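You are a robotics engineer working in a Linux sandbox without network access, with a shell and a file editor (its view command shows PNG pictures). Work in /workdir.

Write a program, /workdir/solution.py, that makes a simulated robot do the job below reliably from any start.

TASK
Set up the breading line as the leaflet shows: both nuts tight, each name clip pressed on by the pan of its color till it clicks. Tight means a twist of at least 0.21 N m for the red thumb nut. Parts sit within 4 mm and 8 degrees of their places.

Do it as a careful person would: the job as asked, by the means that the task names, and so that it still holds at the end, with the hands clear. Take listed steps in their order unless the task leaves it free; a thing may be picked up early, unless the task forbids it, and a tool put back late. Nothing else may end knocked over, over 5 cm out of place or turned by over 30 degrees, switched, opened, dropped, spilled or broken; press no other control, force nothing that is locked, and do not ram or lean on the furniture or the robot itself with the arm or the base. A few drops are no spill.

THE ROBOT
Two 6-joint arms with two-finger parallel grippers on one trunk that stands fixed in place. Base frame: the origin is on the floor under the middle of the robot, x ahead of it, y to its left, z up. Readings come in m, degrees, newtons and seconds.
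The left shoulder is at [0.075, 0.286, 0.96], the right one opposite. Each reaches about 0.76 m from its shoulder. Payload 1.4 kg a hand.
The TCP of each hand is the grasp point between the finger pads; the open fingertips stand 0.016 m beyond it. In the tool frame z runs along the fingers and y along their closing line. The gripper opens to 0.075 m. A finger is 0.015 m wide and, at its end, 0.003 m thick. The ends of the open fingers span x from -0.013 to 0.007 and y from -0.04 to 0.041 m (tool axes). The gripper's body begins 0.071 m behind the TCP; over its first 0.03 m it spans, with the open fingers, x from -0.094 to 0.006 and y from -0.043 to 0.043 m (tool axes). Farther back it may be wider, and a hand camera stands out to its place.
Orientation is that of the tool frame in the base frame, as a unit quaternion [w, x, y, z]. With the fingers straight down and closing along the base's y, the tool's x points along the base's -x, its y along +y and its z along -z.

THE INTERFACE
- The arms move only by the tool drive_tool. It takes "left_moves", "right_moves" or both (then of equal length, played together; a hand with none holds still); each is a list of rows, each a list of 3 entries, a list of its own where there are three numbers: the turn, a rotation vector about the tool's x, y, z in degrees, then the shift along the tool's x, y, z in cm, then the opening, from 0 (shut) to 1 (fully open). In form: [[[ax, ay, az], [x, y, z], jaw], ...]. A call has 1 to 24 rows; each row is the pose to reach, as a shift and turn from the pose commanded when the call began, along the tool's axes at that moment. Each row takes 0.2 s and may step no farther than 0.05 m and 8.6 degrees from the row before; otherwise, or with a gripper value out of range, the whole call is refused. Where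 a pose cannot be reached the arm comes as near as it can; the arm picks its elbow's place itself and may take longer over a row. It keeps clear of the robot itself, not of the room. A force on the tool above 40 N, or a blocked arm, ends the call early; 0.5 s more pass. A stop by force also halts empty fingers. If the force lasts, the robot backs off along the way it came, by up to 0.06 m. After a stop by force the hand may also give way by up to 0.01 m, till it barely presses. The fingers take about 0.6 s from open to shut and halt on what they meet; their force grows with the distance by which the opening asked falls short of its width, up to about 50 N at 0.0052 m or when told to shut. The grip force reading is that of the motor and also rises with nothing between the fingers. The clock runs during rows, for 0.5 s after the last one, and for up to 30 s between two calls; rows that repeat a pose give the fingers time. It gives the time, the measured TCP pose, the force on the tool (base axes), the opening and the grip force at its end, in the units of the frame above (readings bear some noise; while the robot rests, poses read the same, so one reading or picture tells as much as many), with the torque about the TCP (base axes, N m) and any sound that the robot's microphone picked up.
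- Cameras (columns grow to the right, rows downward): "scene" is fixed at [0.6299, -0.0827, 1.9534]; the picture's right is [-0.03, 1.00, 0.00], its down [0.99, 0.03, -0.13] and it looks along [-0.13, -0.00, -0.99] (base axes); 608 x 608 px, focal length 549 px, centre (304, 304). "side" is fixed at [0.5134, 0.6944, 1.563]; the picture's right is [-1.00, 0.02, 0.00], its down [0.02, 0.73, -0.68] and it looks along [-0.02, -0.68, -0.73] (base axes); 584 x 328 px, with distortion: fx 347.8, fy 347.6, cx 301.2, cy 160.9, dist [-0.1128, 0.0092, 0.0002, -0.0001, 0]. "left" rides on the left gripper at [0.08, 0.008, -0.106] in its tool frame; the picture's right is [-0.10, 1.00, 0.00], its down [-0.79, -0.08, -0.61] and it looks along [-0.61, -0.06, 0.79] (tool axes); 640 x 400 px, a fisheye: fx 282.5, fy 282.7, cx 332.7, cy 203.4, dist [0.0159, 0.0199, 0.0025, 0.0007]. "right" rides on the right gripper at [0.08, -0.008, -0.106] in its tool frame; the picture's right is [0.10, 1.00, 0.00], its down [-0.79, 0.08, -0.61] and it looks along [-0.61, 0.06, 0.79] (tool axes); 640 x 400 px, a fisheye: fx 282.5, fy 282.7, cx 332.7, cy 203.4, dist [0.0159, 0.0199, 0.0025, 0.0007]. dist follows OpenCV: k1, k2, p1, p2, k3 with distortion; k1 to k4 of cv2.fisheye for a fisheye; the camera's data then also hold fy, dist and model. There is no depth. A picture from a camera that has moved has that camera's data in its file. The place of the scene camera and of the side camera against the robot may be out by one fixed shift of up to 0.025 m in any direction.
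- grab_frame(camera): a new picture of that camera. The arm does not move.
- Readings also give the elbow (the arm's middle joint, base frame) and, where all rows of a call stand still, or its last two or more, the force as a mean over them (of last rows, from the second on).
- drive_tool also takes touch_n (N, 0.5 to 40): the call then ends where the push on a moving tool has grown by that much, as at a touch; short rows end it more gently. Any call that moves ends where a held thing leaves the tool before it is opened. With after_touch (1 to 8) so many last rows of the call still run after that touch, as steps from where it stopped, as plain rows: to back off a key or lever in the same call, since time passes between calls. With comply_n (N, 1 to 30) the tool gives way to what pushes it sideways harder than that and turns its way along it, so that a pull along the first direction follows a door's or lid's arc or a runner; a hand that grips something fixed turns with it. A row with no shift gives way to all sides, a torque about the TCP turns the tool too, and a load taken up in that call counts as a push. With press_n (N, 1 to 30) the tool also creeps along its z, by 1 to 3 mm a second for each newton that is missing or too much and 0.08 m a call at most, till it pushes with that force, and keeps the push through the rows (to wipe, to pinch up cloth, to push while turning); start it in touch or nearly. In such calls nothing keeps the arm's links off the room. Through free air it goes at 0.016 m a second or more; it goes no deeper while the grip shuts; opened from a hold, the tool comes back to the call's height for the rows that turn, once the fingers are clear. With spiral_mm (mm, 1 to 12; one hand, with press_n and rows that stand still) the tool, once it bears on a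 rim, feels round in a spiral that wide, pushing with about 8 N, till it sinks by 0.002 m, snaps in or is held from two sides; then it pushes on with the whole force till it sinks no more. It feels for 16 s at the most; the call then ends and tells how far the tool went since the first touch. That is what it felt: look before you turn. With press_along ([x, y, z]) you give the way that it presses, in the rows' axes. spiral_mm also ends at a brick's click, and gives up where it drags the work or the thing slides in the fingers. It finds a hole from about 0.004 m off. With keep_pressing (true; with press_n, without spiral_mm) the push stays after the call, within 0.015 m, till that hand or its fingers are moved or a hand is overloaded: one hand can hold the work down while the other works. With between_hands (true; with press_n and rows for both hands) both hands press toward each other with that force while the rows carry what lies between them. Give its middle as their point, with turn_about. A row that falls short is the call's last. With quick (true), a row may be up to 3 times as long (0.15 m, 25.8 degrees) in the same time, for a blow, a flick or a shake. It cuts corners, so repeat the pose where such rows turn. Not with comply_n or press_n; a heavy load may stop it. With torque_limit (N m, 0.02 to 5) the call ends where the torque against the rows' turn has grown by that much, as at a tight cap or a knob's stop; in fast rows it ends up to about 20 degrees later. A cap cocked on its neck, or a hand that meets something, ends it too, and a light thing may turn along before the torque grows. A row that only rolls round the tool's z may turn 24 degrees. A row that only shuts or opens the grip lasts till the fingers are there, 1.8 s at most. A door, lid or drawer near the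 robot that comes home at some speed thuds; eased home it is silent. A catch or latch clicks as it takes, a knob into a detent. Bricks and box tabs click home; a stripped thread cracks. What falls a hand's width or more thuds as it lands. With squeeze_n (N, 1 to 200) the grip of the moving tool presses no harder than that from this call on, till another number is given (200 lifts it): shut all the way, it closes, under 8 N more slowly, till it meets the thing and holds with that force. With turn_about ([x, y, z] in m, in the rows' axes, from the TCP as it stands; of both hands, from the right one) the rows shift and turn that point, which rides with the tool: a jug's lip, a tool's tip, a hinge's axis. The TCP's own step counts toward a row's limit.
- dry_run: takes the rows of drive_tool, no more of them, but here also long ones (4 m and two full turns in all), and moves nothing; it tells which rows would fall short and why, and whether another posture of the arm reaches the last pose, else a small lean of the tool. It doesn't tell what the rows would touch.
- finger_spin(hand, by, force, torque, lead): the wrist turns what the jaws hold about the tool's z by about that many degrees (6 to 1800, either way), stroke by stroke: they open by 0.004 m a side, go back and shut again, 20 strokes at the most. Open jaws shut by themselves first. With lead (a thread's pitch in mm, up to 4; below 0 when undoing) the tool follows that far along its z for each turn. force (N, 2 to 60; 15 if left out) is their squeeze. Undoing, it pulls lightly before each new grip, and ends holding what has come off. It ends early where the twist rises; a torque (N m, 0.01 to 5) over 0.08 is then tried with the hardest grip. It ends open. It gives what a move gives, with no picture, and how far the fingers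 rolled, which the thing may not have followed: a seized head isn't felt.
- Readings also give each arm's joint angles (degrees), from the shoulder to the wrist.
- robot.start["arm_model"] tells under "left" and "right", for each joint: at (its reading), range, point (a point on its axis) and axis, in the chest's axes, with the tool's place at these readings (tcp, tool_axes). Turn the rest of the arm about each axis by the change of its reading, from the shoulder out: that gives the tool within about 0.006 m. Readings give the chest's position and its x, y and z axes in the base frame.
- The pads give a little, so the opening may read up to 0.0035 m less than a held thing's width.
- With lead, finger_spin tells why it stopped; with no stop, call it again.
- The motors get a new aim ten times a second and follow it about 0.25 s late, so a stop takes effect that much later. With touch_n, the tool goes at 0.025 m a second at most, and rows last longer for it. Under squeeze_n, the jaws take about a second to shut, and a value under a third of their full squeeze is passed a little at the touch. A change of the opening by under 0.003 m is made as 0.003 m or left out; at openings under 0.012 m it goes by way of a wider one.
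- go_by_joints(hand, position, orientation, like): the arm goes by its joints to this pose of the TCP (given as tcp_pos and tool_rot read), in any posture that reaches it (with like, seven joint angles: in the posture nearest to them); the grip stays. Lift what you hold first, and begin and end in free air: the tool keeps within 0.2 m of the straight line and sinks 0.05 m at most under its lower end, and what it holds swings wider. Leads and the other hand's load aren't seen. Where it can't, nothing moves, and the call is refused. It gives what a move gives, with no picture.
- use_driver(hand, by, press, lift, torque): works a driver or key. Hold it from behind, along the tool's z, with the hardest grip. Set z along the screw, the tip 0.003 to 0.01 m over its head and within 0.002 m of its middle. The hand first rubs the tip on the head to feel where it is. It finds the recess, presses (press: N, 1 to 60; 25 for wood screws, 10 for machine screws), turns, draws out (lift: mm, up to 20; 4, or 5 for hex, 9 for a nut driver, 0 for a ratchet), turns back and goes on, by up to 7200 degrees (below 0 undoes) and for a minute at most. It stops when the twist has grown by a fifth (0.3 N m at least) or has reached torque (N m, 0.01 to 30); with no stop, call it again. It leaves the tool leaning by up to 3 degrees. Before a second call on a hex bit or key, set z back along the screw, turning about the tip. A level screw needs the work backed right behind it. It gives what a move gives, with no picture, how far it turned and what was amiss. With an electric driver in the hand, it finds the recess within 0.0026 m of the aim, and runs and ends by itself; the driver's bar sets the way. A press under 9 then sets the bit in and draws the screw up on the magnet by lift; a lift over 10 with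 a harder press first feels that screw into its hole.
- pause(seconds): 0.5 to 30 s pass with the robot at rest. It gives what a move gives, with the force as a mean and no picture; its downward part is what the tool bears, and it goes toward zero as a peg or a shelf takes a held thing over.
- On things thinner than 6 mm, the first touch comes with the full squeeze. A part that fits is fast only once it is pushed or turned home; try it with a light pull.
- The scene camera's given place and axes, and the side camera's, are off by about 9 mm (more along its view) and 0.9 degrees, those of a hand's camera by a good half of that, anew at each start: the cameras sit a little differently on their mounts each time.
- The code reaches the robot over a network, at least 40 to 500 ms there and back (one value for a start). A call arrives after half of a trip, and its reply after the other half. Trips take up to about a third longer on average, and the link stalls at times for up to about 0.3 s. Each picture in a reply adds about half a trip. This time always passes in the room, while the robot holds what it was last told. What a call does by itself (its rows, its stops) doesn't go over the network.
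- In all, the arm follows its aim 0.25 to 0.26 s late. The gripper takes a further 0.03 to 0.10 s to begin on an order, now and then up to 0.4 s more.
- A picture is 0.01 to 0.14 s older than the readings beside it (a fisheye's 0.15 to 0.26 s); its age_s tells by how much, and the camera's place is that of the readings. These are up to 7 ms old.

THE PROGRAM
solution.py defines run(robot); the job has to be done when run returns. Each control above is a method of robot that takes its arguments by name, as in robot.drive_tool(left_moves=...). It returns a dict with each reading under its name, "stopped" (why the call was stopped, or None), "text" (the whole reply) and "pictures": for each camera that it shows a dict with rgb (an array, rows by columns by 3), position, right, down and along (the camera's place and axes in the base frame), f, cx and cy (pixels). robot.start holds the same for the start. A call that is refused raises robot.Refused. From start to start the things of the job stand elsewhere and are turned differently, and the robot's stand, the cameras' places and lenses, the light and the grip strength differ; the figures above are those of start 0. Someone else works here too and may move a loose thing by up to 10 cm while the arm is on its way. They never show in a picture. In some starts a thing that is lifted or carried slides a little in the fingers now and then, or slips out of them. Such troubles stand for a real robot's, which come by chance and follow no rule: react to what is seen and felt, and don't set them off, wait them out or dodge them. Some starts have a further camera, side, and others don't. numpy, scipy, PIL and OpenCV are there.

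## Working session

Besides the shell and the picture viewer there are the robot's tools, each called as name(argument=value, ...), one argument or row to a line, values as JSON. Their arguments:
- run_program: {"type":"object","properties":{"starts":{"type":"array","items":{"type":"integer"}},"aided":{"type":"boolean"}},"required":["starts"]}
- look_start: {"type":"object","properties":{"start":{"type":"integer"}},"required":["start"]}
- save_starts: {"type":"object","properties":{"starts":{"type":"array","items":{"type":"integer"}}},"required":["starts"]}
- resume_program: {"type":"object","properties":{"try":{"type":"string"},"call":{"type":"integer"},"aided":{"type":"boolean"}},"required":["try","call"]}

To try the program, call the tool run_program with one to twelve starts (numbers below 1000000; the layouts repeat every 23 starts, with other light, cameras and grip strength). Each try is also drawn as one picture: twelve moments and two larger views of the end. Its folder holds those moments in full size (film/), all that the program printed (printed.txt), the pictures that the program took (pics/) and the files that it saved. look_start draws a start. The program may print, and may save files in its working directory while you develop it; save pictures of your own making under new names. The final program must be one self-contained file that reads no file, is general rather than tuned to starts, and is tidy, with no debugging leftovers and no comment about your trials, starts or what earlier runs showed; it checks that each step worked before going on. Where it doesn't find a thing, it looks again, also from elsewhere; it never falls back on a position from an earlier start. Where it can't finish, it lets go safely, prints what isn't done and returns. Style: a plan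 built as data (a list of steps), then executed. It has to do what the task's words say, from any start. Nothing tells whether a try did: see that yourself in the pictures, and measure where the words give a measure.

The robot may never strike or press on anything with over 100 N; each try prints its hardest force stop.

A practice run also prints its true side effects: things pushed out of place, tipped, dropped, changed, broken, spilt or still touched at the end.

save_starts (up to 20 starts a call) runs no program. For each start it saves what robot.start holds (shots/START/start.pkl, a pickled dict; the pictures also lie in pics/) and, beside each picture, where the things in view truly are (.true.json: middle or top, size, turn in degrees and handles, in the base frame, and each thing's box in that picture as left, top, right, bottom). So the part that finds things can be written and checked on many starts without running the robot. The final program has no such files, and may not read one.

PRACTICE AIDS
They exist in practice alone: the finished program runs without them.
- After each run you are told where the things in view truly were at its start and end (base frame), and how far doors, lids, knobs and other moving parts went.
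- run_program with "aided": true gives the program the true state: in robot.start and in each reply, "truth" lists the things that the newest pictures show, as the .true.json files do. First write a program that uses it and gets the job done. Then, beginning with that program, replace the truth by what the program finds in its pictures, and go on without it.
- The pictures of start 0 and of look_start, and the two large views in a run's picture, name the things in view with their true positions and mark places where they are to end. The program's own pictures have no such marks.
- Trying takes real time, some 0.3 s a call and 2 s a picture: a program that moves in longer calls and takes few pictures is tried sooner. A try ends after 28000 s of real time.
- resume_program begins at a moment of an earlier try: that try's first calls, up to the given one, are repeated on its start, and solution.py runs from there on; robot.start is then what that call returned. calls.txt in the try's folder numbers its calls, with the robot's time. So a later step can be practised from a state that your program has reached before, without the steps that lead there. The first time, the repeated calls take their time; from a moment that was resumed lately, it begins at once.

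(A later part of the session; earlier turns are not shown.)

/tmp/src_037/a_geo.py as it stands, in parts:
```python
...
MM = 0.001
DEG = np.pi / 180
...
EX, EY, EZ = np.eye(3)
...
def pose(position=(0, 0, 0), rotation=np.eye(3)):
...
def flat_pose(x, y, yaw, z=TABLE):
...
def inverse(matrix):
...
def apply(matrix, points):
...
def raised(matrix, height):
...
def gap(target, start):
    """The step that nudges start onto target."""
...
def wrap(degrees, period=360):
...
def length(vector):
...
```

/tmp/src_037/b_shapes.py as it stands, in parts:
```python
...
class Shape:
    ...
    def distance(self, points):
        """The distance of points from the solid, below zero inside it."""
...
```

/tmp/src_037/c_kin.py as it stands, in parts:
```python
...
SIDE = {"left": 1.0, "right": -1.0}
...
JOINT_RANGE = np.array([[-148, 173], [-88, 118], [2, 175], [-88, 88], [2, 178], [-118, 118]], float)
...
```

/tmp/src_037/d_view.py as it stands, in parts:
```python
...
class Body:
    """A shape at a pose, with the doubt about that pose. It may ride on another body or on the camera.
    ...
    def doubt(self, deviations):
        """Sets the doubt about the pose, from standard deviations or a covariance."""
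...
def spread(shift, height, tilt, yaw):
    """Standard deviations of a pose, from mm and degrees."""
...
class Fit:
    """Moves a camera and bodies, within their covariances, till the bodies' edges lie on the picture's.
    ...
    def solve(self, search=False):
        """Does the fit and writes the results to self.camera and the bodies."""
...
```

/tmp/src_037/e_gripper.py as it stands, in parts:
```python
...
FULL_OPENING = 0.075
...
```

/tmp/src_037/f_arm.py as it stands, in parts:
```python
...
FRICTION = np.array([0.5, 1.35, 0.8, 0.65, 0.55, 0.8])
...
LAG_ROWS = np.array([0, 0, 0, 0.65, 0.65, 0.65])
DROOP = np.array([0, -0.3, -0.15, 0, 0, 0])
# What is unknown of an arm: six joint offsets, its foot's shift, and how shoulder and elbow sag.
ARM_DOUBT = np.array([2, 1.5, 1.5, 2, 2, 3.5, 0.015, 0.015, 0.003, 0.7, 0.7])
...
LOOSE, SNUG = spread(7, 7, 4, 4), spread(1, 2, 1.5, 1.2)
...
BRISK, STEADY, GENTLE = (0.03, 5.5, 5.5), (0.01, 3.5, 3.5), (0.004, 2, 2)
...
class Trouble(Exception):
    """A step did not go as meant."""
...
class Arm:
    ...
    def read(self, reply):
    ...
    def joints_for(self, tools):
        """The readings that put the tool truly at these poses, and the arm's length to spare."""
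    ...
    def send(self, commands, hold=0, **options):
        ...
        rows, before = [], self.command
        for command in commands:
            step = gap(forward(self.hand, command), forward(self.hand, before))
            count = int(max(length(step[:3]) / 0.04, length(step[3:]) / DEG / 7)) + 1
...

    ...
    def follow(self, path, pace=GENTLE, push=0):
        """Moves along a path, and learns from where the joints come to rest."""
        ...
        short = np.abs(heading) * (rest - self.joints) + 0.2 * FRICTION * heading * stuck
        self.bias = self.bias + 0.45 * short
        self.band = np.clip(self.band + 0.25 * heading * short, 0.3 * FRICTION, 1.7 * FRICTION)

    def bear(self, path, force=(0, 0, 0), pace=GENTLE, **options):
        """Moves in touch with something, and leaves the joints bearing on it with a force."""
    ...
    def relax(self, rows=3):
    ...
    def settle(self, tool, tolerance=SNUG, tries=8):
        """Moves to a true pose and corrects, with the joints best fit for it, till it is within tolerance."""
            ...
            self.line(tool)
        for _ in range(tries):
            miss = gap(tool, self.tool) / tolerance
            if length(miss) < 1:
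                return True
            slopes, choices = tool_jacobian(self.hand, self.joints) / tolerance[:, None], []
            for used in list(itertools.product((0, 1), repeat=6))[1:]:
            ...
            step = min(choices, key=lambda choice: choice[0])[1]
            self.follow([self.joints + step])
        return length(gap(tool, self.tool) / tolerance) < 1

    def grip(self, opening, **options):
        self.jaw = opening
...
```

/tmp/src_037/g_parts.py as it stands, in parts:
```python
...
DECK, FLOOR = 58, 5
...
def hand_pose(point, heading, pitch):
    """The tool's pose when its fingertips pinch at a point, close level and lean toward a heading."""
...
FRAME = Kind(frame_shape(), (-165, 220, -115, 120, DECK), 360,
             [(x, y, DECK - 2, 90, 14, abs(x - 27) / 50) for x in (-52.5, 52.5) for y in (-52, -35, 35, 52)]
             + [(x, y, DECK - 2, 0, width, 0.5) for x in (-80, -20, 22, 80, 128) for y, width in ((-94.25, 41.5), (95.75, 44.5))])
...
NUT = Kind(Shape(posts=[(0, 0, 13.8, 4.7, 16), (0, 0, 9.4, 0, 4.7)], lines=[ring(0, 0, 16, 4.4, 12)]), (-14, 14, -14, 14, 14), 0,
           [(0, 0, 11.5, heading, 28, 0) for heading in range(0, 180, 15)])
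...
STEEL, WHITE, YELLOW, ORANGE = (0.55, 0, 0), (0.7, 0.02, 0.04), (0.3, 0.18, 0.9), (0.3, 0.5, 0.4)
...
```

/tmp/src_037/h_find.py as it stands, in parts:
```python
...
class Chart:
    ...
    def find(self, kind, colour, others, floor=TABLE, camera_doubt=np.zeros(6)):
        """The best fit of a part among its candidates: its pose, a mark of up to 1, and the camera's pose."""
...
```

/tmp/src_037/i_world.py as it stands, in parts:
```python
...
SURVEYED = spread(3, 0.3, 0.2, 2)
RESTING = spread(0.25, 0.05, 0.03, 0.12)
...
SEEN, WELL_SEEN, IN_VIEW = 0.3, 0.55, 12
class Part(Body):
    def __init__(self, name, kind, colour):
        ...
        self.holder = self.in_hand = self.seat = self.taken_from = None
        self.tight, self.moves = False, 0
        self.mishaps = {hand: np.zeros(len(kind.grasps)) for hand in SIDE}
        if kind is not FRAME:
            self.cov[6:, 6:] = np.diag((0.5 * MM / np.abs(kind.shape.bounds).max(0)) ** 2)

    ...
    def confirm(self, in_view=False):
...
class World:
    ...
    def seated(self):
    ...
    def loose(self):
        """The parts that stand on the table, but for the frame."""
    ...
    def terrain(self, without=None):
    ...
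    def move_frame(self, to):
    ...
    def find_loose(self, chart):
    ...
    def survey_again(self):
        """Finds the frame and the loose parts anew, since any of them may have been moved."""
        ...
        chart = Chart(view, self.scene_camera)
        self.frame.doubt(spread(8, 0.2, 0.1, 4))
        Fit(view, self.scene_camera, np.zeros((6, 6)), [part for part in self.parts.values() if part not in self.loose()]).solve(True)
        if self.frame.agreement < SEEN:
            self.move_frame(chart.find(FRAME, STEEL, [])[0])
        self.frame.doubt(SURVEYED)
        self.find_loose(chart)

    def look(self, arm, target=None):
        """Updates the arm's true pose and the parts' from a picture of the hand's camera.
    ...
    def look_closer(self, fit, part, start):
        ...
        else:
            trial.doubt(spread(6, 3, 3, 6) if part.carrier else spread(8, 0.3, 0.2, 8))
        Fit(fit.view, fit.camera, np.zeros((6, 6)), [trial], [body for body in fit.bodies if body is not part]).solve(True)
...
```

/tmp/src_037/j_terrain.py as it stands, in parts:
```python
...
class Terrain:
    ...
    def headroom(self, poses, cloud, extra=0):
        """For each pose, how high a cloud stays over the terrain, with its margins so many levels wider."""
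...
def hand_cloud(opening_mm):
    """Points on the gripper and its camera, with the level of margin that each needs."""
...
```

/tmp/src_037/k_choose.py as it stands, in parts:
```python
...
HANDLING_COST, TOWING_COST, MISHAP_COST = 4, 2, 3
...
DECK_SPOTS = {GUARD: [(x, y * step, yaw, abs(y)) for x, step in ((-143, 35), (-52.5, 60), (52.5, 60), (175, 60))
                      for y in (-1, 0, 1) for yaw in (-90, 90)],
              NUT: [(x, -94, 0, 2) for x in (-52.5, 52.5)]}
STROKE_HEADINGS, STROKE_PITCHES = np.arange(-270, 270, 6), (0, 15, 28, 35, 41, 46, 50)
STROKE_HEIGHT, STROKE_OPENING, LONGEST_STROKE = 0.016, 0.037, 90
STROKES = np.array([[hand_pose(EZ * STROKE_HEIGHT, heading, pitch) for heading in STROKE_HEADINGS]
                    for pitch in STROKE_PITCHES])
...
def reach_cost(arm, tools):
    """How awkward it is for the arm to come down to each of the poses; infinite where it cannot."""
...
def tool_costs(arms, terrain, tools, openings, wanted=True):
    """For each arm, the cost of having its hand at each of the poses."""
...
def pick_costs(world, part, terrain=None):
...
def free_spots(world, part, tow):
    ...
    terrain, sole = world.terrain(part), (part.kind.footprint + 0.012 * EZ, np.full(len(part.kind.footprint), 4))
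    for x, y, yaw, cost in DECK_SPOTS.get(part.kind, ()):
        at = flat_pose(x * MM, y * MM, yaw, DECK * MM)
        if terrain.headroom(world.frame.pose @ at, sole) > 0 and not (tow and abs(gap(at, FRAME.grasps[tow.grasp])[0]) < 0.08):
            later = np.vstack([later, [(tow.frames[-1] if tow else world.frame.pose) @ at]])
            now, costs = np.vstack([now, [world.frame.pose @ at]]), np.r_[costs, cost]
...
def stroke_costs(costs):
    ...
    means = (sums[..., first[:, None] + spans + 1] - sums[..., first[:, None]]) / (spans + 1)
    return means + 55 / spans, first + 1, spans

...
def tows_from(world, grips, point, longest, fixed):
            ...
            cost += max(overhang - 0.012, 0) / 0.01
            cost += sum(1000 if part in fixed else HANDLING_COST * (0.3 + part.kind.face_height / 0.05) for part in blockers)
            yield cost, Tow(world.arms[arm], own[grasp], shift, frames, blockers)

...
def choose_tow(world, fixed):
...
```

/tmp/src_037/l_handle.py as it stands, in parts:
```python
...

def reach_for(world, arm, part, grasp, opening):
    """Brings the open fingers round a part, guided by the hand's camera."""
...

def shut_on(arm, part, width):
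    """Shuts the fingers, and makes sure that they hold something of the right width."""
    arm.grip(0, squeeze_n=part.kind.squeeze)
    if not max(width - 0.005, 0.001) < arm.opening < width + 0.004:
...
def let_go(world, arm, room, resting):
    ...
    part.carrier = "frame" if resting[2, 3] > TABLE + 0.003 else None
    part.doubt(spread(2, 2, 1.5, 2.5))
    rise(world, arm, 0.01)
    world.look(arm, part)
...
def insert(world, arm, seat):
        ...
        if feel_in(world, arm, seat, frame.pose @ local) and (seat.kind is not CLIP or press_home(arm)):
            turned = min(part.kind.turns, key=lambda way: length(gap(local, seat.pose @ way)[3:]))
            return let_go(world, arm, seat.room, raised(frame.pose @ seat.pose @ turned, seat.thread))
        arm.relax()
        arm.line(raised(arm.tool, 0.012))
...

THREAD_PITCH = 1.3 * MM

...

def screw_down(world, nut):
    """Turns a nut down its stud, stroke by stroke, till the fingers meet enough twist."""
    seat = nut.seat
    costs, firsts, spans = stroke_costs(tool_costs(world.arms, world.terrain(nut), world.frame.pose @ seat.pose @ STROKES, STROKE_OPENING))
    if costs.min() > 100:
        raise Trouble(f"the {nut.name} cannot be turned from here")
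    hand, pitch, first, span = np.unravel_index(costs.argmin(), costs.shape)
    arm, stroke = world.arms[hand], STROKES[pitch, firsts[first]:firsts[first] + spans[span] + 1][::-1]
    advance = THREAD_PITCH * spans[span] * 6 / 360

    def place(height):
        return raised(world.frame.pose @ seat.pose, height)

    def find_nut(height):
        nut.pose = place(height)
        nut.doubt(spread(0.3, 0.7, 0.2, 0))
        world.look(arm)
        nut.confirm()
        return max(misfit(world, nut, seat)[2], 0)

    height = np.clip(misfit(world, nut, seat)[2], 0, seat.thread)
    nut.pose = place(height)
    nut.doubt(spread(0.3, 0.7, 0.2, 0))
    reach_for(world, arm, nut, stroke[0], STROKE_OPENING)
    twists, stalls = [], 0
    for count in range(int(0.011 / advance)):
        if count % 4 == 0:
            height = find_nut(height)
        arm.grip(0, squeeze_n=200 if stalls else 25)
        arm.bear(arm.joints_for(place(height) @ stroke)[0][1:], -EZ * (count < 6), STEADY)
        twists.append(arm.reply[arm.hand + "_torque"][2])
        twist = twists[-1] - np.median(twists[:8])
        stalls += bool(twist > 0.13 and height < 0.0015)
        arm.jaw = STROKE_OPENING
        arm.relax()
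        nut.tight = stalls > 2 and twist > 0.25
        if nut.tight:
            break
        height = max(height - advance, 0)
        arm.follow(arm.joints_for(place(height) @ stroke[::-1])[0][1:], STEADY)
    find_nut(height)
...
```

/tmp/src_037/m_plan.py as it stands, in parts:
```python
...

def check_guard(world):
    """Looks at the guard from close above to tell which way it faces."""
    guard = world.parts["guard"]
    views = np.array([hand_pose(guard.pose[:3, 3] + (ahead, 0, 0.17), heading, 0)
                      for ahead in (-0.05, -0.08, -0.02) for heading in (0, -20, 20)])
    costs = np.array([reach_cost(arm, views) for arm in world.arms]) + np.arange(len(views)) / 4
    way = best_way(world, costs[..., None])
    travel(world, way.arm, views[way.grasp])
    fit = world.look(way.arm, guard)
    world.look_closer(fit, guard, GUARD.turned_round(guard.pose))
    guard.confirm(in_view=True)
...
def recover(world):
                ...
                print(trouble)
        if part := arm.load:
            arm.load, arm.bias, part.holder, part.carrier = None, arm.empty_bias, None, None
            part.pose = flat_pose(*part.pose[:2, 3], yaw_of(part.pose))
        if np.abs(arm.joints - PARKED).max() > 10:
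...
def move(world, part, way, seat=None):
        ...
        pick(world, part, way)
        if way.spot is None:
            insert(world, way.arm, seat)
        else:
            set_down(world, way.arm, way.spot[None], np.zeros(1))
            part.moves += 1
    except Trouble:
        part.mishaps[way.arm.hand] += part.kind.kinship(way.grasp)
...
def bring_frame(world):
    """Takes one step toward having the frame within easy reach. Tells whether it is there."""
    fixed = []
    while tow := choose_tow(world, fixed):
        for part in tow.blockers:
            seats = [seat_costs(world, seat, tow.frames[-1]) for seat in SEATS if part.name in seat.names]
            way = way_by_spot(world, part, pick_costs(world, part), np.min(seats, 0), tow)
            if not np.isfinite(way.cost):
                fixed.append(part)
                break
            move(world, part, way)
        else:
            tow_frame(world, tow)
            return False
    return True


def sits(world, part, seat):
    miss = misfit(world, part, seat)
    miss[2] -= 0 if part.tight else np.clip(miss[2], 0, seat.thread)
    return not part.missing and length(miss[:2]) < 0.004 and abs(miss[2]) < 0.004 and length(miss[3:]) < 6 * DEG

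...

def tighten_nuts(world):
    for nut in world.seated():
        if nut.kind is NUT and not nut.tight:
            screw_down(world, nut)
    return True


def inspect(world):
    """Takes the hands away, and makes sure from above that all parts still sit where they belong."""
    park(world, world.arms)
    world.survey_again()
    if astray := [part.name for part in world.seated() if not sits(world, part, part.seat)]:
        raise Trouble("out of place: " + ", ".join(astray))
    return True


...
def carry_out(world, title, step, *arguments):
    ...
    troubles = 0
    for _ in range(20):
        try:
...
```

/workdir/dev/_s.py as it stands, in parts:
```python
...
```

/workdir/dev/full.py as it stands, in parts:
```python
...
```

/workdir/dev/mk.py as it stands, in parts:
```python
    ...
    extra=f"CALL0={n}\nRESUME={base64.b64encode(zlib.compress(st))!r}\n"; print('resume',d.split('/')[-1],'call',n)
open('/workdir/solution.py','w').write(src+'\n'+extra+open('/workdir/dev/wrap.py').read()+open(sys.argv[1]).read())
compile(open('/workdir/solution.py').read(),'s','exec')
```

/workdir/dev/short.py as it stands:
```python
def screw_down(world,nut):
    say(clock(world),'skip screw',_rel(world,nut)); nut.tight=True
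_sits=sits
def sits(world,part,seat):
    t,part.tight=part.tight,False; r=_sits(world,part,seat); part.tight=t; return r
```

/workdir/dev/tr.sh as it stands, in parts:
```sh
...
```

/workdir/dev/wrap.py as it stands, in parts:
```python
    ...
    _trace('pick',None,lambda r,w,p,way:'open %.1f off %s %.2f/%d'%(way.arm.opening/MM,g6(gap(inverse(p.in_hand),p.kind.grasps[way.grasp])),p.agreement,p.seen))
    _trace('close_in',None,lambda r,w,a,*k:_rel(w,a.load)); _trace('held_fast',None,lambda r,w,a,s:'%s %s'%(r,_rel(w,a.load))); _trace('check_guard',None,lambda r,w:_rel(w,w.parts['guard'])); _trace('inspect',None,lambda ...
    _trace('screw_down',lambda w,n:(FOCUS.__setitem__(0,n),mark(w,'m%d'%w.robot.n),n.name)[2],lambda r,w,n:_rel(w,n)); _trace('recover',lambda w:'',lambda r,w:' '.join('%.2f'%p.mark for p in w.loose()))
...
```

```bash
cd /workdir && dev/tr.sh 037_43 560 1056 l | grep -v "^ look.*slide" | cut -c1-135 | awk 'NR<28 || NR%3==0' | head -64
```

```text
 565 1351s stroke right T [0.04, -0.07, 0.1] F [-4.9, -3.5, 2.3] o26.9 miss [0.1 0. 0.1 -0.2 0.4 -0.1] TRUE(110 99 z67 yaw34 tilt0)
 571 1371s stroke right T [0.01, 0.02, 0.12] F [-4.8, -3.6, 1.3] o26.7 miss [-0.1 0. 0.8 -1.3 0.1 -0.1] TRUE(110 99 z66 yaw-43 tilt0)
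 577 1391s stroke right T [-0.09, -0.05, 0.06] F [-3.9, -2.2, -0.1] o26.9 miss [-0. -0.5 1.4 -2.3 0.2 -0.3] TRUE(110 99 z66 yaw-121 til
 look 581 [-0.2 0.1 0.3 -0.1 0. 0.] frame 0.58/462 nut 1 0.64/57
 584 1412s stroke right T [-0.04, 0.02, 0.08] F [-4.4, -2.1, 1.9] o26.9 miss [0. 0. 0.2 -0.4 0.3 -0.] TRUE(110 99 z66 yaw162 tilt0)
 590 1432s stroke right T [0.09, -0.11, 0.08] F [-4.5, -2.3, -0.5] o26.7 miss [0. 0.6 -0.1 -0.3 0.1 0.] TRUE(110 99 z66 yaw83 tilt0)
 596 1452s stroke right T [0.08, -0.08, 0.1] F [-7.4, -3.2, 2.6] o26.9 miss [0. -0.1 -0.6 0.7 0.4 0.2] TRUE(110 99 z65 yaw5 tilt0)
 602 1472s stroke right T [0.07, -0.08, 0.08] F [-5.2, -2.8, 1.0] o26.7 miss [-0. -0.1 0.8 -1.4 -0. -0.2] TRUE(110 99 z65 yaw-72 tilt0)
 look 606 [0.2 -0.2 0.2 -0. -0.1 0.] frame 0.59/460 nut 1 0.67/57
 609 1493s stroke right T [0.08, -0.09, 0.08] F [-6.4, -3.9, 0.8] o26.9 miss [0.1 -0.1 0.4 -0.7 0.6 0.1] TRUE(110 99 z65 yaw-151 tilt0)
 615 1513s stroke right T [0.02, -0.07, 0.08] F [-5.2, -3.4, 1.6] o26.9 miss [0.1 -0.2 0.9 -1.5 0.6 0.1] TRUE(110 99 z64 yaw131 tilt0)
 621 1533s stroke right T [-0.11, 0.01, 0.1] F [-4.4, -3.7, 0.6] o26.5 miss [0.1 -0. 0.4 -0.9 0.6 -0.4] TRUE(110 99 z64 yaw53 tilt0)
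 627 1553s stroke right T [-0.02, -0.09, 0.32] F [-5.5, -4.4, 1.2] o26.2 miss [-0.1 -0.3 0.6 -0.9 -0.2 -0.9] TRUE(110 99 z64 yaw-10 til
 look 631 [-0. 0.2 0.4 -0.1 -0. 0.] frame 0.58/462 nut 1 0.64/56
 634 1573s stroke right T [0.06, -0.09, 0.55] F [-4.8, -5.3, 1.4] o26.0 miss [-0.2 0.1 -0.1 -0.8 -0.6 -1.9] TRUE(110 99 z64 yaw-38 tilt
 640 1592s stroke right T [0.05, -0.02, 0.5] F [-3.4, -3.9, -0.2] o26.7 miss [-0.3 0.3 0.6 -1.5 -1.3 -1.8] TRUE(110 99 z64 yaw-46 tilt0
 look 642 [-1.6 1.6 -1.4 0.1 0.1 0.] frame 0.58/392 nut 1 0.76/56
 643 1598s screw_down -> nut 1 (110.4 98.5 z63.5 yaw-0.0 tilt1.3) 0.76/56 TRUE(110 99 z64 yaw-46 tilt0)
 643 1598s screw_down nut 2
 look 648 [-1.6 -1.2 -1.4 -0.1 0.3 -0.4] frame 0.65/173 nut 2 0.83/60
 look 651 [-0.9 0.3 -0.6 -0. 0.4 -0.2] frame 0.64/201 nut 2 0.86/62
 look 661 [0.5 1.1 0.9 0.1 0.2 0.3] frame 0.66/322 nut 2 0.75/58
 look 671 [1.1 2.2 1.4 0.2 0.1 0.6] frame 0.68/331 nut 2 0.76/57
 674 1681s stroke left T [0.19, -0.1, 0.07] F [-3.3, 5.0, 5.2] o26.7 miss [-0.5 0.2 0.3 1.1 -1.9 -1.7] TRUE(-111 98 z71 yaw-64 tilt0)
 680 1703s stroke left T [0.12, -0.01, 0.04] F [-5.8, -0.2, 1.2] o0.0 miss [1.6 2.1 1.2 4.6 -2.7 -0.9] TRUE(-111 98 z71 yaw-164 tilt0)
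 686 1724s stroke left T [0.08, -0.04, 0.03] F [-11.6, -0.7, -0.3] o0.5 miss [1. 2.1 1.8 3.7 -0.5 -0.1] TRUE(-111 98 z71 yaw-158 tilt0)
 692 1746s stroke left T [0.09, -0.01, 0.03] F [-16.2, -1.3, -0.1] o0.0 miss [0.9 2.6 0.7 4.8 1.1 -0.2] TRUE(-111 98 z71 yaw-151 tilt0)
 705 1791s stroke left T [0.05, 0.02, 0.09] F [-20.3, -4.9, -1.4] o0.0 miss [1. 2.3 0.6 5.4 2.9 0.9] TRUE(-111 98 z71 yaw-148 tilt0)
 look 721 [-3.1 -0.4 -0.1 0.1 0.6 -0.] frame 0.23/275 nut 2 0.22/40
 727 1860s recover -> 0.85 0.85 0.79 0.77 0.77 0.80 0.79 0.85 0.80 0.87 0.80
 look 735 [-0.3 -0.3 -0.9 0. 0.1 -0.3] frame 0.70/164 nut 2 0.85/62
 758 1944s stroke left T [0.13, -0.09, 0.1] F [-8.0, 3.4, 5.0] o23.9 miss [0.1 0.1 -0.4 0.8 -2.4 -1.9] TRUE(-111 97 z71 yaw134 tilt0)
 776 2000s stroke left T [0.13, -0.02, 0.14] F [-8.5, 2.4, 1.4] o26.5 miss [-0.2 0.7 0. 1.5 1.3 -1.2] TRUE(-111 97 z71 yaw153 tilt0)
 789 2038s stroke left T [0.18, -0.12, 0.11] F [-9.5, 2.5, -0.1] o27.4 miss [0.1 0.5 0.4 1.2 1.9 -1.4] TRUE(-111 97 z70 yaw80 tilt0)
 look 805 [-0.4 0.2 -0.8 -0.1 0.2 -0.1] frame 0.62/374 nut 2 0.74/52
 820 2131s stroke left T [0.07, -0.1, 0.06] F [-12.4, 0.4, -4.0] o26.9 miss [0.4 0.3 -0.3 1.4 2.2 -1.2] TRUE(-111 97 z69 yaw127 tilt0)
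 833 2169s stroke left T [0.06, -0.09, 0.09] F [-13.9, 0.7, -3.2] o27.1 miss [0.5 -0.4 1. 0.9 2.8 -0.7] TRUE(-110 98 z69 yaw-17 tilt0)
 851 2225s stroke left T [0.1, -0.16, 0.08] F [-15.7, 1.2, 0.9] o26.9 miss [0.5 -0.7 0.8 1. 2. -0.8] TRUE(-109 99 z68 yaw129 tilt0)
 864 2262s stroke left T [0.16, -0.05, 0.11] F [-15.3, 1.7, 0.3] o26.9 miss [0.4 -0.2 -0.5 1.3 0.8 -0.] TRUE(-109 99 z68 yaw-8 tilt0)
 look 880 [-1.7 -0.6 -0.9 0. 0.2 -0.2] frame 0.62/371 nut 2 0.65/52
 895 2356s stroke left T [0.13, -0.06, 0.02] F [-12.4, 1.4, 0.4] o26.7 miss [0.5 0.2 -0.6 0.9 1.7 0.2] TRUE(-110 98 z67 yaw152 tilt0)
 908 2394s stroke left T [0.12, -0.13, 0.06] F [-18.9, -0.1, -0.2] o26.9 miss [0.8 -0.1 -0.2 0.9 2. 0.3] TRUE(-110 98 z67 yaw74 tilt0)
 926 2453s stroke left T [0.14, -0.17, 0.1] F [-9.0, -0.3, -0.2] o26.5 miss [0.8 -0.6 -0.4 1.5 1.5 -1.] TRUE(-110 99 z66 yaw8 tilt0)
 939 2490s stroke left T [0.09, -0.04, 0.04] F [-13.1, 0.3, 0.2] o27.1 miss [0.7 -0.4 -0. 1.1 2.2 -0.4] TRUE(-110 99 z66 yaw-102 tilt0)
 look 955 [-1.9 0. 0.3 0.1 0.2 0.1] frame 0.64/326 nut 2 0.75/56
 970 2586s stroke left T [0.06, 0.04, 0.01] F [-16.7, 1.5, -0.3] o26.2 miss [0.2 0.1 -0.4 0.9 1.1 0.6] TRUE(-110 97 z65 yaw2 tilt0)
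 983 2625s stroke left T [0.06, -0.19, 0.11] F [-18.5, 0.7, 0.1] o26.7 miss [0.5 -0.2 0.5 0.1 1.8 0.4] TRUE(-109 98 z65 yaw-80 tilt0)
1001 2682s stroke left T [0.11, -0.14, 0.07] F [-14.3, 0.9, 0.1] o26.5 miss [0.5 0.1 -1. 0.5 1.7 0.2] TRUE(-109 98 z64 yaw157 tilt0)
1014 2722s stroke left T [-0.08, 0.04, 0.06] F [-15.3, 0.7, 0.1] o26.5 miss [0.6 0.8 -2.3 0.9 1.9 0.9] TRUE(-109 99 z64 yaw94 tilt0)
1019 2736s recover 
 look 1028 [0.1 -1.6 -0.2 0.1 -0.2 -0.1] frame 0.00/0 nut 2 0.00/0
1034 2781s recover -> 0.86 0.85 0.79 0.77 0.77 0.81 0.79 0.85 0.80 0.87 0.80
 look 1043 [0.4 -0.6 -0.5 0.1 -0. 0.] frame 0.86/96 nut 2 0.85/61
1053 2849s recover 
```

```bash
cd /workdir && export OMP_NUM_THREADS=1 OPENBLAS_NUM_THREADS=1; python - <<'E'
import re
def sub(f,a,b,n=1):
    s=open(f).read(); assert s.count(a)>=1,(f,a); open(f,'w').write(s.replace(a,b,n))
f='src/f_arm.py'
sub(f,"DROOP = np.array([0, -0.3, -0.15, 0, 0, 0])\n","DROOP, MOST_BIAS = np.array([0, -0.3, -0.15, 0, 0, 0]), np.array([1, 2, 2, 3, 2.5, 2])\nBLOCKING_FORCE = 12\n")
sub(f,"        for command in commands:\n            step = gap(forward","        for command in np.clip(commands, *(JOINT_RANGE + (0.7, -0.7)).T):\n            step = gap(forward")
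sub(f,"self.bias = self.bias + 0.45 * short","self.bias = np.clip(self.bias + 0.45 * short, -MOST_BIAS, MOST_BIAS)")
sub(f,"""        for _ in range(tries):
            miss = gap(tool, self.tool) / tolerance
            if length(miss) < 1:
                return True
""","""        for _ in range(tries):
            miss = gap(tool, self.tool) / tolerance
            if length(miss) < 1:
                break
""")
sub(f,"""            self.follow([self.joints + step])
        return length(gap(tool, self.tool) / tolerance) < 1
""","""            self.follow([self.joints + step])
            if self.reply[self.hand + "_ft_force"][2] > BLOCKING_FORCE:
                raise Trouble(f"something is in the way of the {self.hand} hand")
""")

f='src/k_choose.py'
sub(f,"STROKE_HEIGHT, STROKE_OPENING, LONGEST_STROKE = 0.016, 0.037, 90","STROKE_HEIGHT, STROKE_OPENING, LONGEST_STROKE = 0.0125, 0.037, 90")
sub(f,"""    return means + 55 / spans, first + 1, spans""","""    steepness = (np.maximum(np.array(STROKE_PITCHES) - 32, 0) / 6) ** 2
    return means + 55 / spans + steepness[:, None, None], first + 1, spans""")
sub(f,"""    for x, y, yaw, cost in DECK_SPOTS.get(part.kind, ()):
        at = flat_pose(x * MM, y * MM, yaw, DECK * MM)
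        if terrain.headroom(world.frame.pose @ at, sole) > 0 and not (tow and abs(gap(at, FRAME.grasps[tow.grasp])[0]) < 0.08):
""","""    towing_hand = apply(FRAME.grasps[tow.grasp] if tow else pose(EZ), hand_cloud(60)[0])
    for x, y, yaw, cost in DECK_SPOTS.get(part.kind, ()):
        at = flat_pose(x * MM, y * MM, yaw, DECK * MM)
        clear = part.shape.distance(apply(inverse(at), towing_hand)).min() > 0.02
        if clear and terrain.headroom(world.frame.pose @ at, sole) > 0:
""")
sub(f,"""            cost += sum(1000 if part in fixed else HANDLING_COST * (0.3 + part.kind.face_height / 0.05) for part in blockers)
""","""            cost += sum(HANDLING_COST * (0.3 + part.moves + part.kind.face_height / 0.05) for part in blockers)
            cost += sum(1000 for part in blockers if part in fixed)
""")

f='src/l_handle.py'
s=open(f).read()
a=s.index('def reach_for('); b=s.index('def shut_on(')
s=s[:a]+'''def hover_over(world, arm, part, grasp, opening):
    """Brings the open fingers to just over a part, guided by the hand's camera."""
    park(world, [other for other in world.arms if other is not arm])
    arm.jaw = min(opening, FULL_OPENING)
    height = height_to_clear(world, arm, part.pose @ grasp)
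    travel(world, arm, raised(part.pose @ grasp, height + 0.022))
    world.look(arm, part)
    part.confirm(in_view=True)
    arm.settle(raised(part.pose @ grasp, height + 0.006), SNUG * 1.5)
    world.look(arm)
    part.confirm()
    arm.settle(raised(part.pose @ grasp, height + 0.006), SNUG * (2, 2, 3, 2, 2, 2))


def reach_for(world, arm, part, grasp, opening):
    """Brings the open fingers round a part."""
    hover_over(world, arm, part, grasp, opening)
    arm.settle(part.pose @ grasp, SNUG * 1.5)
    world.look(arm)
    part.confirm()
    arm.settle(part.pose @ grasp, SNUG * 1.2)


'''+s[b:]
a=s.index('def screw_down(')
s=s[:a]+'''def screw_down(world, nut):
    """Gives a nut some strokes down its stud. It is tight once the hardest grip has met enough twist thrice."""
    tools = world.frame.pose @ nut.seat.pose @ STROKES
    costs, firsts, spans = stroke_costs(tool_costs(world.arms, world.terrain(nut), tools, STROKE_OPENING))
    costs += MISHAP_COST * np.array([nut.slips[arm.hand] for arm in world.arms])[..., None, None]
    if costs.min() > 100:
        raise Trouble(f"the {nut.name} cannot be turned from here")
    hand, pitch, first, span = np.unravel_index(costs.argmin(), costs.shape)
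    arm, stroke = world.arms[hand], STROKES[pitch, firsts[first]:firsts[first] + spans[span] + 1][::-1]

    def find_height():
        height = np.clip(misfit(world, nut, nut.seat)[2], 0, nut.seat.thread)
        nut.pose = raised(world.frame.pose @ nut.seat.pose, height)
        nut.doubt(spread(0.3, 0.7, 0.2, 0))
        return height

    find_height()
    nut.slips[arm.hand][pitch] += 1
    hover_over(world, arm, nut, stroke[0], STROKE_OPENING)
    height, stalls = find_height(), 0
    arm.settle(nut.pose @ stroke[0], SNUG * 1.2)
    for count in range(14):
        shut_on(arm, nut, NUT.widths[0], 200 if height < 0.002 else 25)
        arm.bear(arm.joints_for(nut.pose @ stroke)[0][1:], -EZ * (height > 0.0055), STEADY)
        nut.twists.append(arm.reply[arm.hand + "_torque"][2])
        stalled = height < 0.002 and nut.twists[-1] - np.median(nut.twists[:12]) > TIGHT_TWIST
        stalls += stalled
        arm.jaw = STROKE_OPENING
        arm.relax()
        nut.tight = stalls > 2
        if nut.tight or count > 7 and not stalled:
            break
        height = max(height - THREAD_PITCH * spans[span] * 6 / 360, 0)
        nut.pose = raised(world.frame.pose @ nut.seat.pose, height)
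        arm.follow(arm.joints_for(nut.pose @ stroke[::-1])[0][1:], STEADY)
    nut.slips[arm.hand][pitch] -= 1
    nut.doubt(spread(0.3, 1, 0.2, 0))
    rise(world, arm)
    world.look(arm)


'''
s=s.replace("THREAD_PITCH = 1.3 * MM","THREAD_PITCH, TIGHT_TWIST = 1.2 * MM, 0.25")
s=s.replace('''def shut_on(arm, part, width):
    """Shuts the fingers, and makes sure that they hold something of the right width."""
    arm.grip(0, squeeze_n=part.kind.squeeze)''','''def shut_on(arm, part, width, squeeze=None):
    """Shuts the fingers, and makes sure that they hold something of the right width."""
    arm.grip(0, squeeze_n=squeeze or part.kind.squeeze)''')
s=s.replace("    part.doubt(spread(2, 2, 1.5, 2.5))\n    rise(world, arm, 0.01)","    part.doubt(spread(2, 2, 1.5, 2.5) if part.seat else SURVEYED)\n    rise(world, arm, 0.01)")
s=s.replace("""            turned = min(part.kind.turns, key=lambda way: length(gap(local, seat.pose @ way)[3:]))
""","""            turned = min(part.kind.turns, key=lambda way: length(gap(local, seat.pose @ way)[3:]))
            part.seat = seat
""")
open(f,'w').write(s)

f='src/i_world.py'
sub(f,"""        self.tight, self.moves = False, 0
        self.mishaps = {hand: np.zeros(len(kind.grasps)) for hand in SIDE}
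""","""        self.tight, self.moves, self.twists = False, 0, []
        self.mishaps, self.slips = collections.defaultdict(lambda: np.zeros(len(kind.grasps))), None
""")
E
grep -n "settle(" src/*.py | grep -v "self.settle"
```

```text
src/d_view.py:170:    def settle(self, state, widths):
src/f_arm.py:203:    def settle(self, tool, tolerance=SNUG, tries=8):
src/l_handle.py:50:    arm.settle(raised(part.pose @ grasp, height + 0.006), SNUG * 1.5)
src/l_handle.py:53:    arm.settle(raised(part.pose @ grasp, height + 0.006), SNUG * (2, 2, 3, 2, 2, 2))
src/l_handle.py:59:    arm.settle(part.pose @ grasp, SNUG * 1.5)
src/l_handle.py:62:    arm.settle(part.pose @ grasp, SNUG * 1.2)
src/l_handle.py:83:    arm.settle(raised(arm.tool, 0.015), ROUGH * 1.5, tries=3)
src/l_handle.py:116:        arm.settle(tool(over), tolerance * (1.5 if over > height else 1), tries=4)
src/l_handle.py:272:    arm.settle(nut.pose @ stroke[0], SNUG * 1.2)
```

```bash
cd /workdir && export OMP_NUM_THREADS=1 OPENBLAS_NUM_THREADS=1; python - <<'E'
def sub(f,a,b,n=1):
    s=open(f).read(); assert s.count(a)>=1,(f,a); open(f,'w').write(s.replace(a,b,n))
f='src/i_world.py'
sub(f,"""        self.tight, self.moves, self.twists = False, 0, []
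        self.mishaps, self.slips = collections.defaultdict(lambda: np.zeros(len(kind.grasps))), None
""","""        self.tight, self.moves, self.twists, self.slips = False, 0, [], []
        self.mishaps = {hand: np.zeros(len(kind.grasps)) for hand in SIDE}
""")
sub(f,"""            trial.doubt(spread(6, 3, 3, 6) if part.carrier else spread(8, 0.3, 0.2, 8))""","""            trial.doubt(spread(6, 3, 3, 6) if part.seat else spread(8, 0.3, 0.2, 8))""")
sub(f,"""        self.frame.doubt(spread(8, 0.2, 0.1, 4))
        Fit(view, self.scene_camera, np.zeros((6, 6)), [part for part in self.parts.values() if part not in self.loose()]).solve(True)
        if self.frame.agreement < SEEN:
            self.move_frame(chart.find(FRAME, STEEL, [])[0])
        self.frame.doubt(SURVEYED)
        self.find_loose(chart)
""","""        frame, *riders = (Body(part.name, part.shape, part.pose, RESTING, part.carrier)
                          for part in self.parts.values() if part not in self.loose())
        frame.doubt(spread(8, 0.2, 0.1, 4))
        Fit(view, self.scene_camera, np.zeros((6, 6)), [frame, *riders]).solve(True)
        self.move_frame(frame.pose if frame.agreement > SEEN else chart.find(FRAME, STEEL, [])[0])
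        self.frame.doubt(SURVEYED)
        for part in self.parts.values():
            if part.carrier and not part.seat:
                part.doubt(spread(10, 0.3, 0.2, 5))
        self.find_loose(chart)
""")
f='src/l_handle.py'
sub(f,"""    costs += MISHAP_COST * np.array([nut.slips[arm.hand] for arm in world.arms])[..., None, None]
    if costs.min() > 100:
        raise Trouble(f"the {nut.name} cannot be turned from here")
""","""    for hand, pitch in nut.slips:
        costs[hand, pitch] += MISHAP_COST
    if costs.min() > 100 or len(nut.twists) > 80:
        raise Trouble(f"the {nut.name} cannot be turned tight")
""")
sub(f,"    nut.slips[arm.hand][pitch] += 1\n","    nut.slips.append((hand, pitch))\n")
sub(f,"    nut.slips[arm.hand][pitch] -= 1\n","    nut.slips.pop()\n")
sub(f,"1.2 * MM, 0.25","1.2 * MM, 0.22")
f='src/m_plan.py'
sub(f,"""        if part := arm.load:
            arm.load, arm.bias, part.holder, part.carrier = None, arm.empty_bias, None, None
""","""        arm.bias, arm.band = DROOP, FRICTION
        if part := arm.load:
            arm.load = part.holder = part.carrier = None
""")
sub(f,"""    fixed = []
    while tow := choose_tow(world, fixed):
        for part in tow.blockers:
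            seats = [seat_costs(world, seat, tow.frames[-1]) for seat in SEATS if part.name in seat.names]
            way = way_by_spot(world, part, pick_costs(world, part), np.min(seats, 0), tow)
            if not np.isfinite(way.cost):
                fixed.append(part)
                break
            move(world, part, way)
        else:
            tow_frame(world, tow)
            return False
    return True
""","""    fixed = []
    while tow := choose_tow(world, fixed):
        if not tow.blockers:
            tow_frame(world, tow)
            return False
        for part in tow.blockers:
            seats = [seat_costs(world, seat, tow.frames[-1]) for seat in SEATS if part.name in seat.names]
            way = way_by_spot(world, part, pick_costs(world, part), np.min(seats, 0), tow)
            if not np.isfinite(way.cost):
                fixed.append(part)
                break
            move(world, part, way)
        else:
            return False
    return True
""")
sub(f,"""def sits(world, part, seat):
    miss = misfit(world, part, seat)
    miss[2] -= 0 if part.tight else np.clip(miss[2], 0, seat.thread)
""","""def sits(world, part):
    miss = misfit(world, part, part.seat)
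    miss[2] -= 0 if part.tight else np.clip(miss[2], 0, part.seat.thread)
""")
sub(f,"""    if way.spot is None:
        if not sits(world, part, seat):
            raise Trouble(f"the {part.name} does not sit right")
        part.seat = seat
    return False
""","""    if part.seat and not sits(world, part):
        part.seat = None
        raise Trouble(f"the {part.name} does not sit right")
    return False
""")
sub(f,"""def tighten_nuts(world):
    for nut in world.seated():
        if nut.kind is NUT and not nut.tight:
            screw_down(world, nut)
    return True
""","""def tighten_nuts(world):
    \"\"\"Takes one step toward having both nuts tight. Tells whether they are.\"\"\"
    slack = [part for part in world.seated() if part.kind is NUT and not part.tight]
    if slack:
        screw_down(world, slack[0])
    return not slack
""")
sub(f,"""def check_guard(world):
    \"\"\"Looks at the guard from close above to tell which way it faces.\"\"\"
    guard = world.parts["guard"]
    views = np.array([hand_pose(guard.pose[:3, 3] + (ahead, 0, 0.17), heading, 0)
                      for ahead in (-0.05, -0.08, -0.02) for heading in (0, -20, 20)])
    costs = np.array([reach_cost(arm, views) for arm in world.arms]) + np.arange(len(views)) / 4
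    way = best_way(world, costs[..., None])
    travel(world, way.arm, views[way.grasp])
    fit = world.look(way.arm, guard)
""","""def look_down_on(world, point, height, target):
    \"\"\"Takes the handier camera to a height over a point, and looks for a part.\"\"\"
    views = np.array([hand_pose(point + (ahead, 0, height), heading, pitch) for pitch in (0, 10, 20, 35)
                      for ahead in (-0.05, -0.08, -0.02, -0.12) for heading in (0, -20, 20)])
    costs = np.array([reach_cost(arm, views) for arm in world.arms]) + np.arange(len(views)) / 4
    way = best_way(world, costs[..., None])
    park(world, [arm for arm in world.arms if arm is not way.arm])
    way.arm.jaw = FULL_OPENING
    travel(world, way.arm, views[way.grasp])
    return world.look(way.arm, target)


def check_guard(world):
    \"\"\"Looks at the guard from close above to tell which way it faces.\"\"\"
    guard = world.parts["guard"]
    fit = look_down_on(world, guard.pose[:3, 3], 0.17, guard)
""")
sub(f,"""    \"\"\"Takes the hands away, and makes sure from above that all parts still sit where they belong.\"\"\"
    park(world, world.arms)
    world.survey_again()
    if astray := [part.name for part in world.seated() if not sits(world, part, part.seat)]:
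        raise Trouble("out of place: " + ", ".join(astray))
    return True
""","""    \"\"\"Looks over the line from above, and takes the hands away. A part that has left its seat is fitted anew.\"\"\"
    doubtful = world.seated()
    for x in (-0.09, 0.13, 0.02):
        if doubtful:
            look_down_on(world, apply(world.frame.pose, (x, 0, 0)), 0.17, world.frame)
            doubtful = [part for part in doubtful if part.seen < IN_VIEW or not sits(world, part)]
    for part in doubtful:
        part.seat = part.seat if part.seen < IN_VIEW else None
    park(world, world.arms)
    return fit_parts(world, SEATS)
""")
sub(f,"for _ in range(20):","for _ in range(40):")
f='dev/short.py'
open(f,'w').write('''def screw_down(world,nut):
    say(clock(world),'skip screw',_rel(world,nut)); nut.tight=True
_sits=sits
def sits(world,part):
    t,part.tight=part.tight,False; r=_sits(world,part); part.tight=t; return r
''')
f='dev/wrap.py'
sub(f,"""_trace('inspect',None,lambda r,w:' '.join('%.2f/%d'%(p.agreement,p.seen) for p in w.seated()));""","""_trace('look_down_on',None,lambda r,w,*k:' '.join('%s:%.2f/%d:%.0f,%.0f,%.0f'%(p.name[:2],p.agreement,p.seen,length(misfit(w,p,p.seat)[:2])/MM,misfit(w,p,p.seat)[2]/MM,length(misfit(w,p,p.seat)[3:])/DEG) for p in w.seated()));""")
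E
cat dev/smoke.py | head -40; cat src/*.py > /tmp/all.py; python -m pyflakes /tmp/all.py 2>&1 | head
```

```text
exec(open('/workdir/dev/offline.py').read())
class Sim:
    class Refused(Exception): pass
    def __init__(s,n):
        s.start=load(n); s.q={h:np.delete(s.start[h+'_joint angles'],2) for h in SIDE}; s.T={h:forward(h,s.q[h]) for h in SIDE}; s.o={h:.075 for h in SIDE}; s.t=0; s.width=0.02; s.n=0
    def reply(s):
        d=dict(stopped=None,text='',heard='snap',time_s=s.t); s.n+=1
        for h in SIDE:
            x,y,z,w=Rotation.from_matrix(s.T[h][:3,:3]).as_quat(); q=backward(h,s.T[h])[0]
            d.update({h+'_tool_rot':[w,x,y,z],h+'_tcp_pos':s.T[h][:3,3],h+'_joint angles':np.insert(q,2,0),h+'_opening':s.o[h],h+'_torque':[0,0,0]})
        return d
    def go_by_joints(s,**k): return s.reply()
    def drive_tool(s,**k):
        for h in SIDE:
            if h+'_moves' in k:
                r=k[h+'_moves']; s.T[h]=s.T[h]@pose(np.array(r[-1][1])/100,turn(np.array(r[-1][0])*DEG)); s.o[h]=r[-1][2]*.075 or s.width; s.t+=len(r)*.2+.8
        return s.reply()
def look(self,arm,target=None):
    self.robot.t+=.6
    for p in self.parts.values():
        p.seen=p.matched=20.
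        if p.holder: p.pose=p.holder.tool@p.in_hand
World.look=look; World.look_closer=lambda *a:False; World.survey_again=lambda s:None
_s=shut_on
def shut_on(arm,part,width): arm.robot.width=width; _s(arm,part,width)
_sd=screw_down
def screw_down(w,n):
    w.robot.width=.027
    try: _sd(w,n)
    except Trouble as e: print(e)
    n.pose=w.frame.pose@n.seat.pose; n.tight=True
_fi=feel_in
def feel_in(*a): _fi(*a); return True
_mv=move
def move(w,p,way,seat=None): print('  ',p.name,way.arm.hand,'%.0f'%way.cost,way.spot is None,end=';'); _mv(w,p,way,seat)
_tf=tow_frame
def tow_frame(w,t): _tf(w,t); print('tow',t.frames[-1][:2,3],w.frame.pose[:2,3])
for s in map(int,sys.argv[1:]):
    W0=truth_world(s); R=Sim(s); W=World(R); W.leaflet=W0.leaflet
    for n,p in W.parts.items(): p.pose=W0.parts[n].pose
python3.13: No module named pyflakes
```

```bash
cd /workdir && export OMP_NUM_THREADS=1 OPENBLAS_NUM_THREADS=1; python - <<'E'
s=open('dev/smoke.py').read()
s=s.replace("h+'_torque':[0,0,0]","h+'_torque':[0,0,s.tq],h+'_ft_force':[0,0,0]").replace("s.n=0\n","s.n=0; s.tq=0\n")
s=s.replace("def shut_on(arm,part,width): arm.robot.width=width; _s(arm,part,width)","def shut_on(arm,part,width,*k): arm.robot.width=width; arm.robot.tq=0.4*(len(part.twists)>28); _s(arm,part,width,*k)")
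a=s.index('_sd=screw_down'); b=s.index('_fi=feel_in'); s=s[:a]+s[b:]
open('dev/smoke.py','w').write(s)
E
tail -8 dev/smoke.py; (time python dev/smoke.py 10) > /tmp/s10 2>&1 & (time python dev/smoke.py 20) > /tmp/s20 2>&1; wait; cat /tmp/s10 /tmp/s20
```

```text
def move(w,p,way,seat=None): print('  ',p.name,way.arm.hand,'%.0f'%way.cost,way.spot is None,end=';'); _mv(w,p,way,seat)
_tf=tow_frame
def tow_frame(w,t): _tf(w,t); print('tow',t.frames[-1][:2,3],w.frame.pose[:2,3])
for s in map(int,sys.argv[1:]):
    W0=truth_world(s); R=Sim(s); W=World(R); W.leaflet=W0.leaflet
    for n,p in W.parts.items(): p.pose=W0.parts[n].pose
    W.outline_table(); t0=time.time()
    for step in PLAN[1:]: print(step[0],carry_out(W,*step),round(R.t),R.n,round(time.time()-t0))
see which way the splash guard faces True 11 2 0
   nut 1 left 5 False;   nut 2 right 5 False;   egg clip right 7 False;   crumbs clip right 6 False;   starch clip right 7 False;   guard right 8 False;tow [ 0.45 -0.16] [ 0.45 -0.16]
bring the frame within reach True 299 94 44
   guard right 2 True;set the splash guard on its studs True 339 107 45
   nut 2 right 0 True;   nut 1 left 0 True;set the thumb nuts on the studs True 626 210 48
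tighten the thumb nuts True 1922 613 53
   orange pan left 1 True;   white pan left 6 False;   white pan right 1 True;   yellow pan left 10 False;   yellow pan right 2 True;hang the pans in the frame True 2154 681 88
   sifting grid right 6 True;   draining grid right 9 False;   draining grid right 2 True;lay the grids in their pans True 2274 717 96
   bridge 2 right 0 True;   bridge 1 right 1 True;set the drip bridges over the joints True 2349 740 99
   egg clip right 1 True;   starch clip right 1 True;   crumbs clip right 1 True;press the name clips on True 2697 865 102
   cup right 0 True;stand the fork cup in its hole True 2736 877 103
check the whole line True 2746 879 103

real	1m44.827s
user	1m32.719s
sys	0m10.390s
see which way the splash guard faces True 8 2 0
   guard left 22 False;tow [0.61 0.07] [0.59 0.06]
   bridge 1 right 7 False;   nut 1 left 10 False;   nut 2 right 7 False;   egg clip right 11 False;   crumbs clip right 5 False;   starch clip right 10 False;tow [0.49 0.09] [0.49 0.09]
bring the frame within reach True 371 116 37
   guard left 5 True;set the splash guard on its studs True 413 130 38
   nut 2 right 3 True;   nut 1 right 9 False;   nut 1 left 1 True;set the thumb nuts on the studs True 667 216 47
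tighten the thumb nuts True 1760 567 52
   orange pan left 1 True;   white pan left 1 True;   yellow pan left 9 False;   yellow pan left 1 True;hang the pans in the frame True 1922 617 70
   draining grid right 4 True;   sifting grid right 26 False;   sifting grid right 15 True;lay the grids in their pans True 2048 656 81
   bridge 1 right 1 True;   bridge 2 right 13 True;set the drip bridges over the joints True 2129 680 89
   egg clip right 1 True;   crumbs clip right 1 True;   starch clip right 4 True;press the name clips on True 2487 808 93
   cup right 0 True;stand the fork cup in its hole True 2525 819 94
check the whole line True 2547 825 94

real	1m35.971s
user	1m21.515s
sys	0m11.894s
```

```bash
cd /workdir && export OMP_NUM_THREADS=1 OPENBLAS_NUM_THREADS=1; ls runs | tail -3; grep -n "def hover_over\|def look_down_on\|MOST_BIAS" src/*.py | head; cat dev/short.py dev/full.py > dev/_s.py && python dev/mk.py dev/_s.py && wc -l solution.py
```

```text
037_start23
037_start33
037_start43
src/f_arm.py:6:DROOP, MOST_BIAS = np.array([0, -0.3, -0.15, 0, 0, 0]), np.array([1, 2, 2, 3, 2.5, 2])
src/f_arm.py:172:        self.bias = np.clip(self.bias + 0.45 * short, -MOST_BIAS, MOST_BIAS)
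src/l_handle.py:42:def hover_over(world, arm, part, grasp, opening):
src/m_plan.py:37:def look_down_on(world, point, height, target):
2093 solution.py
```

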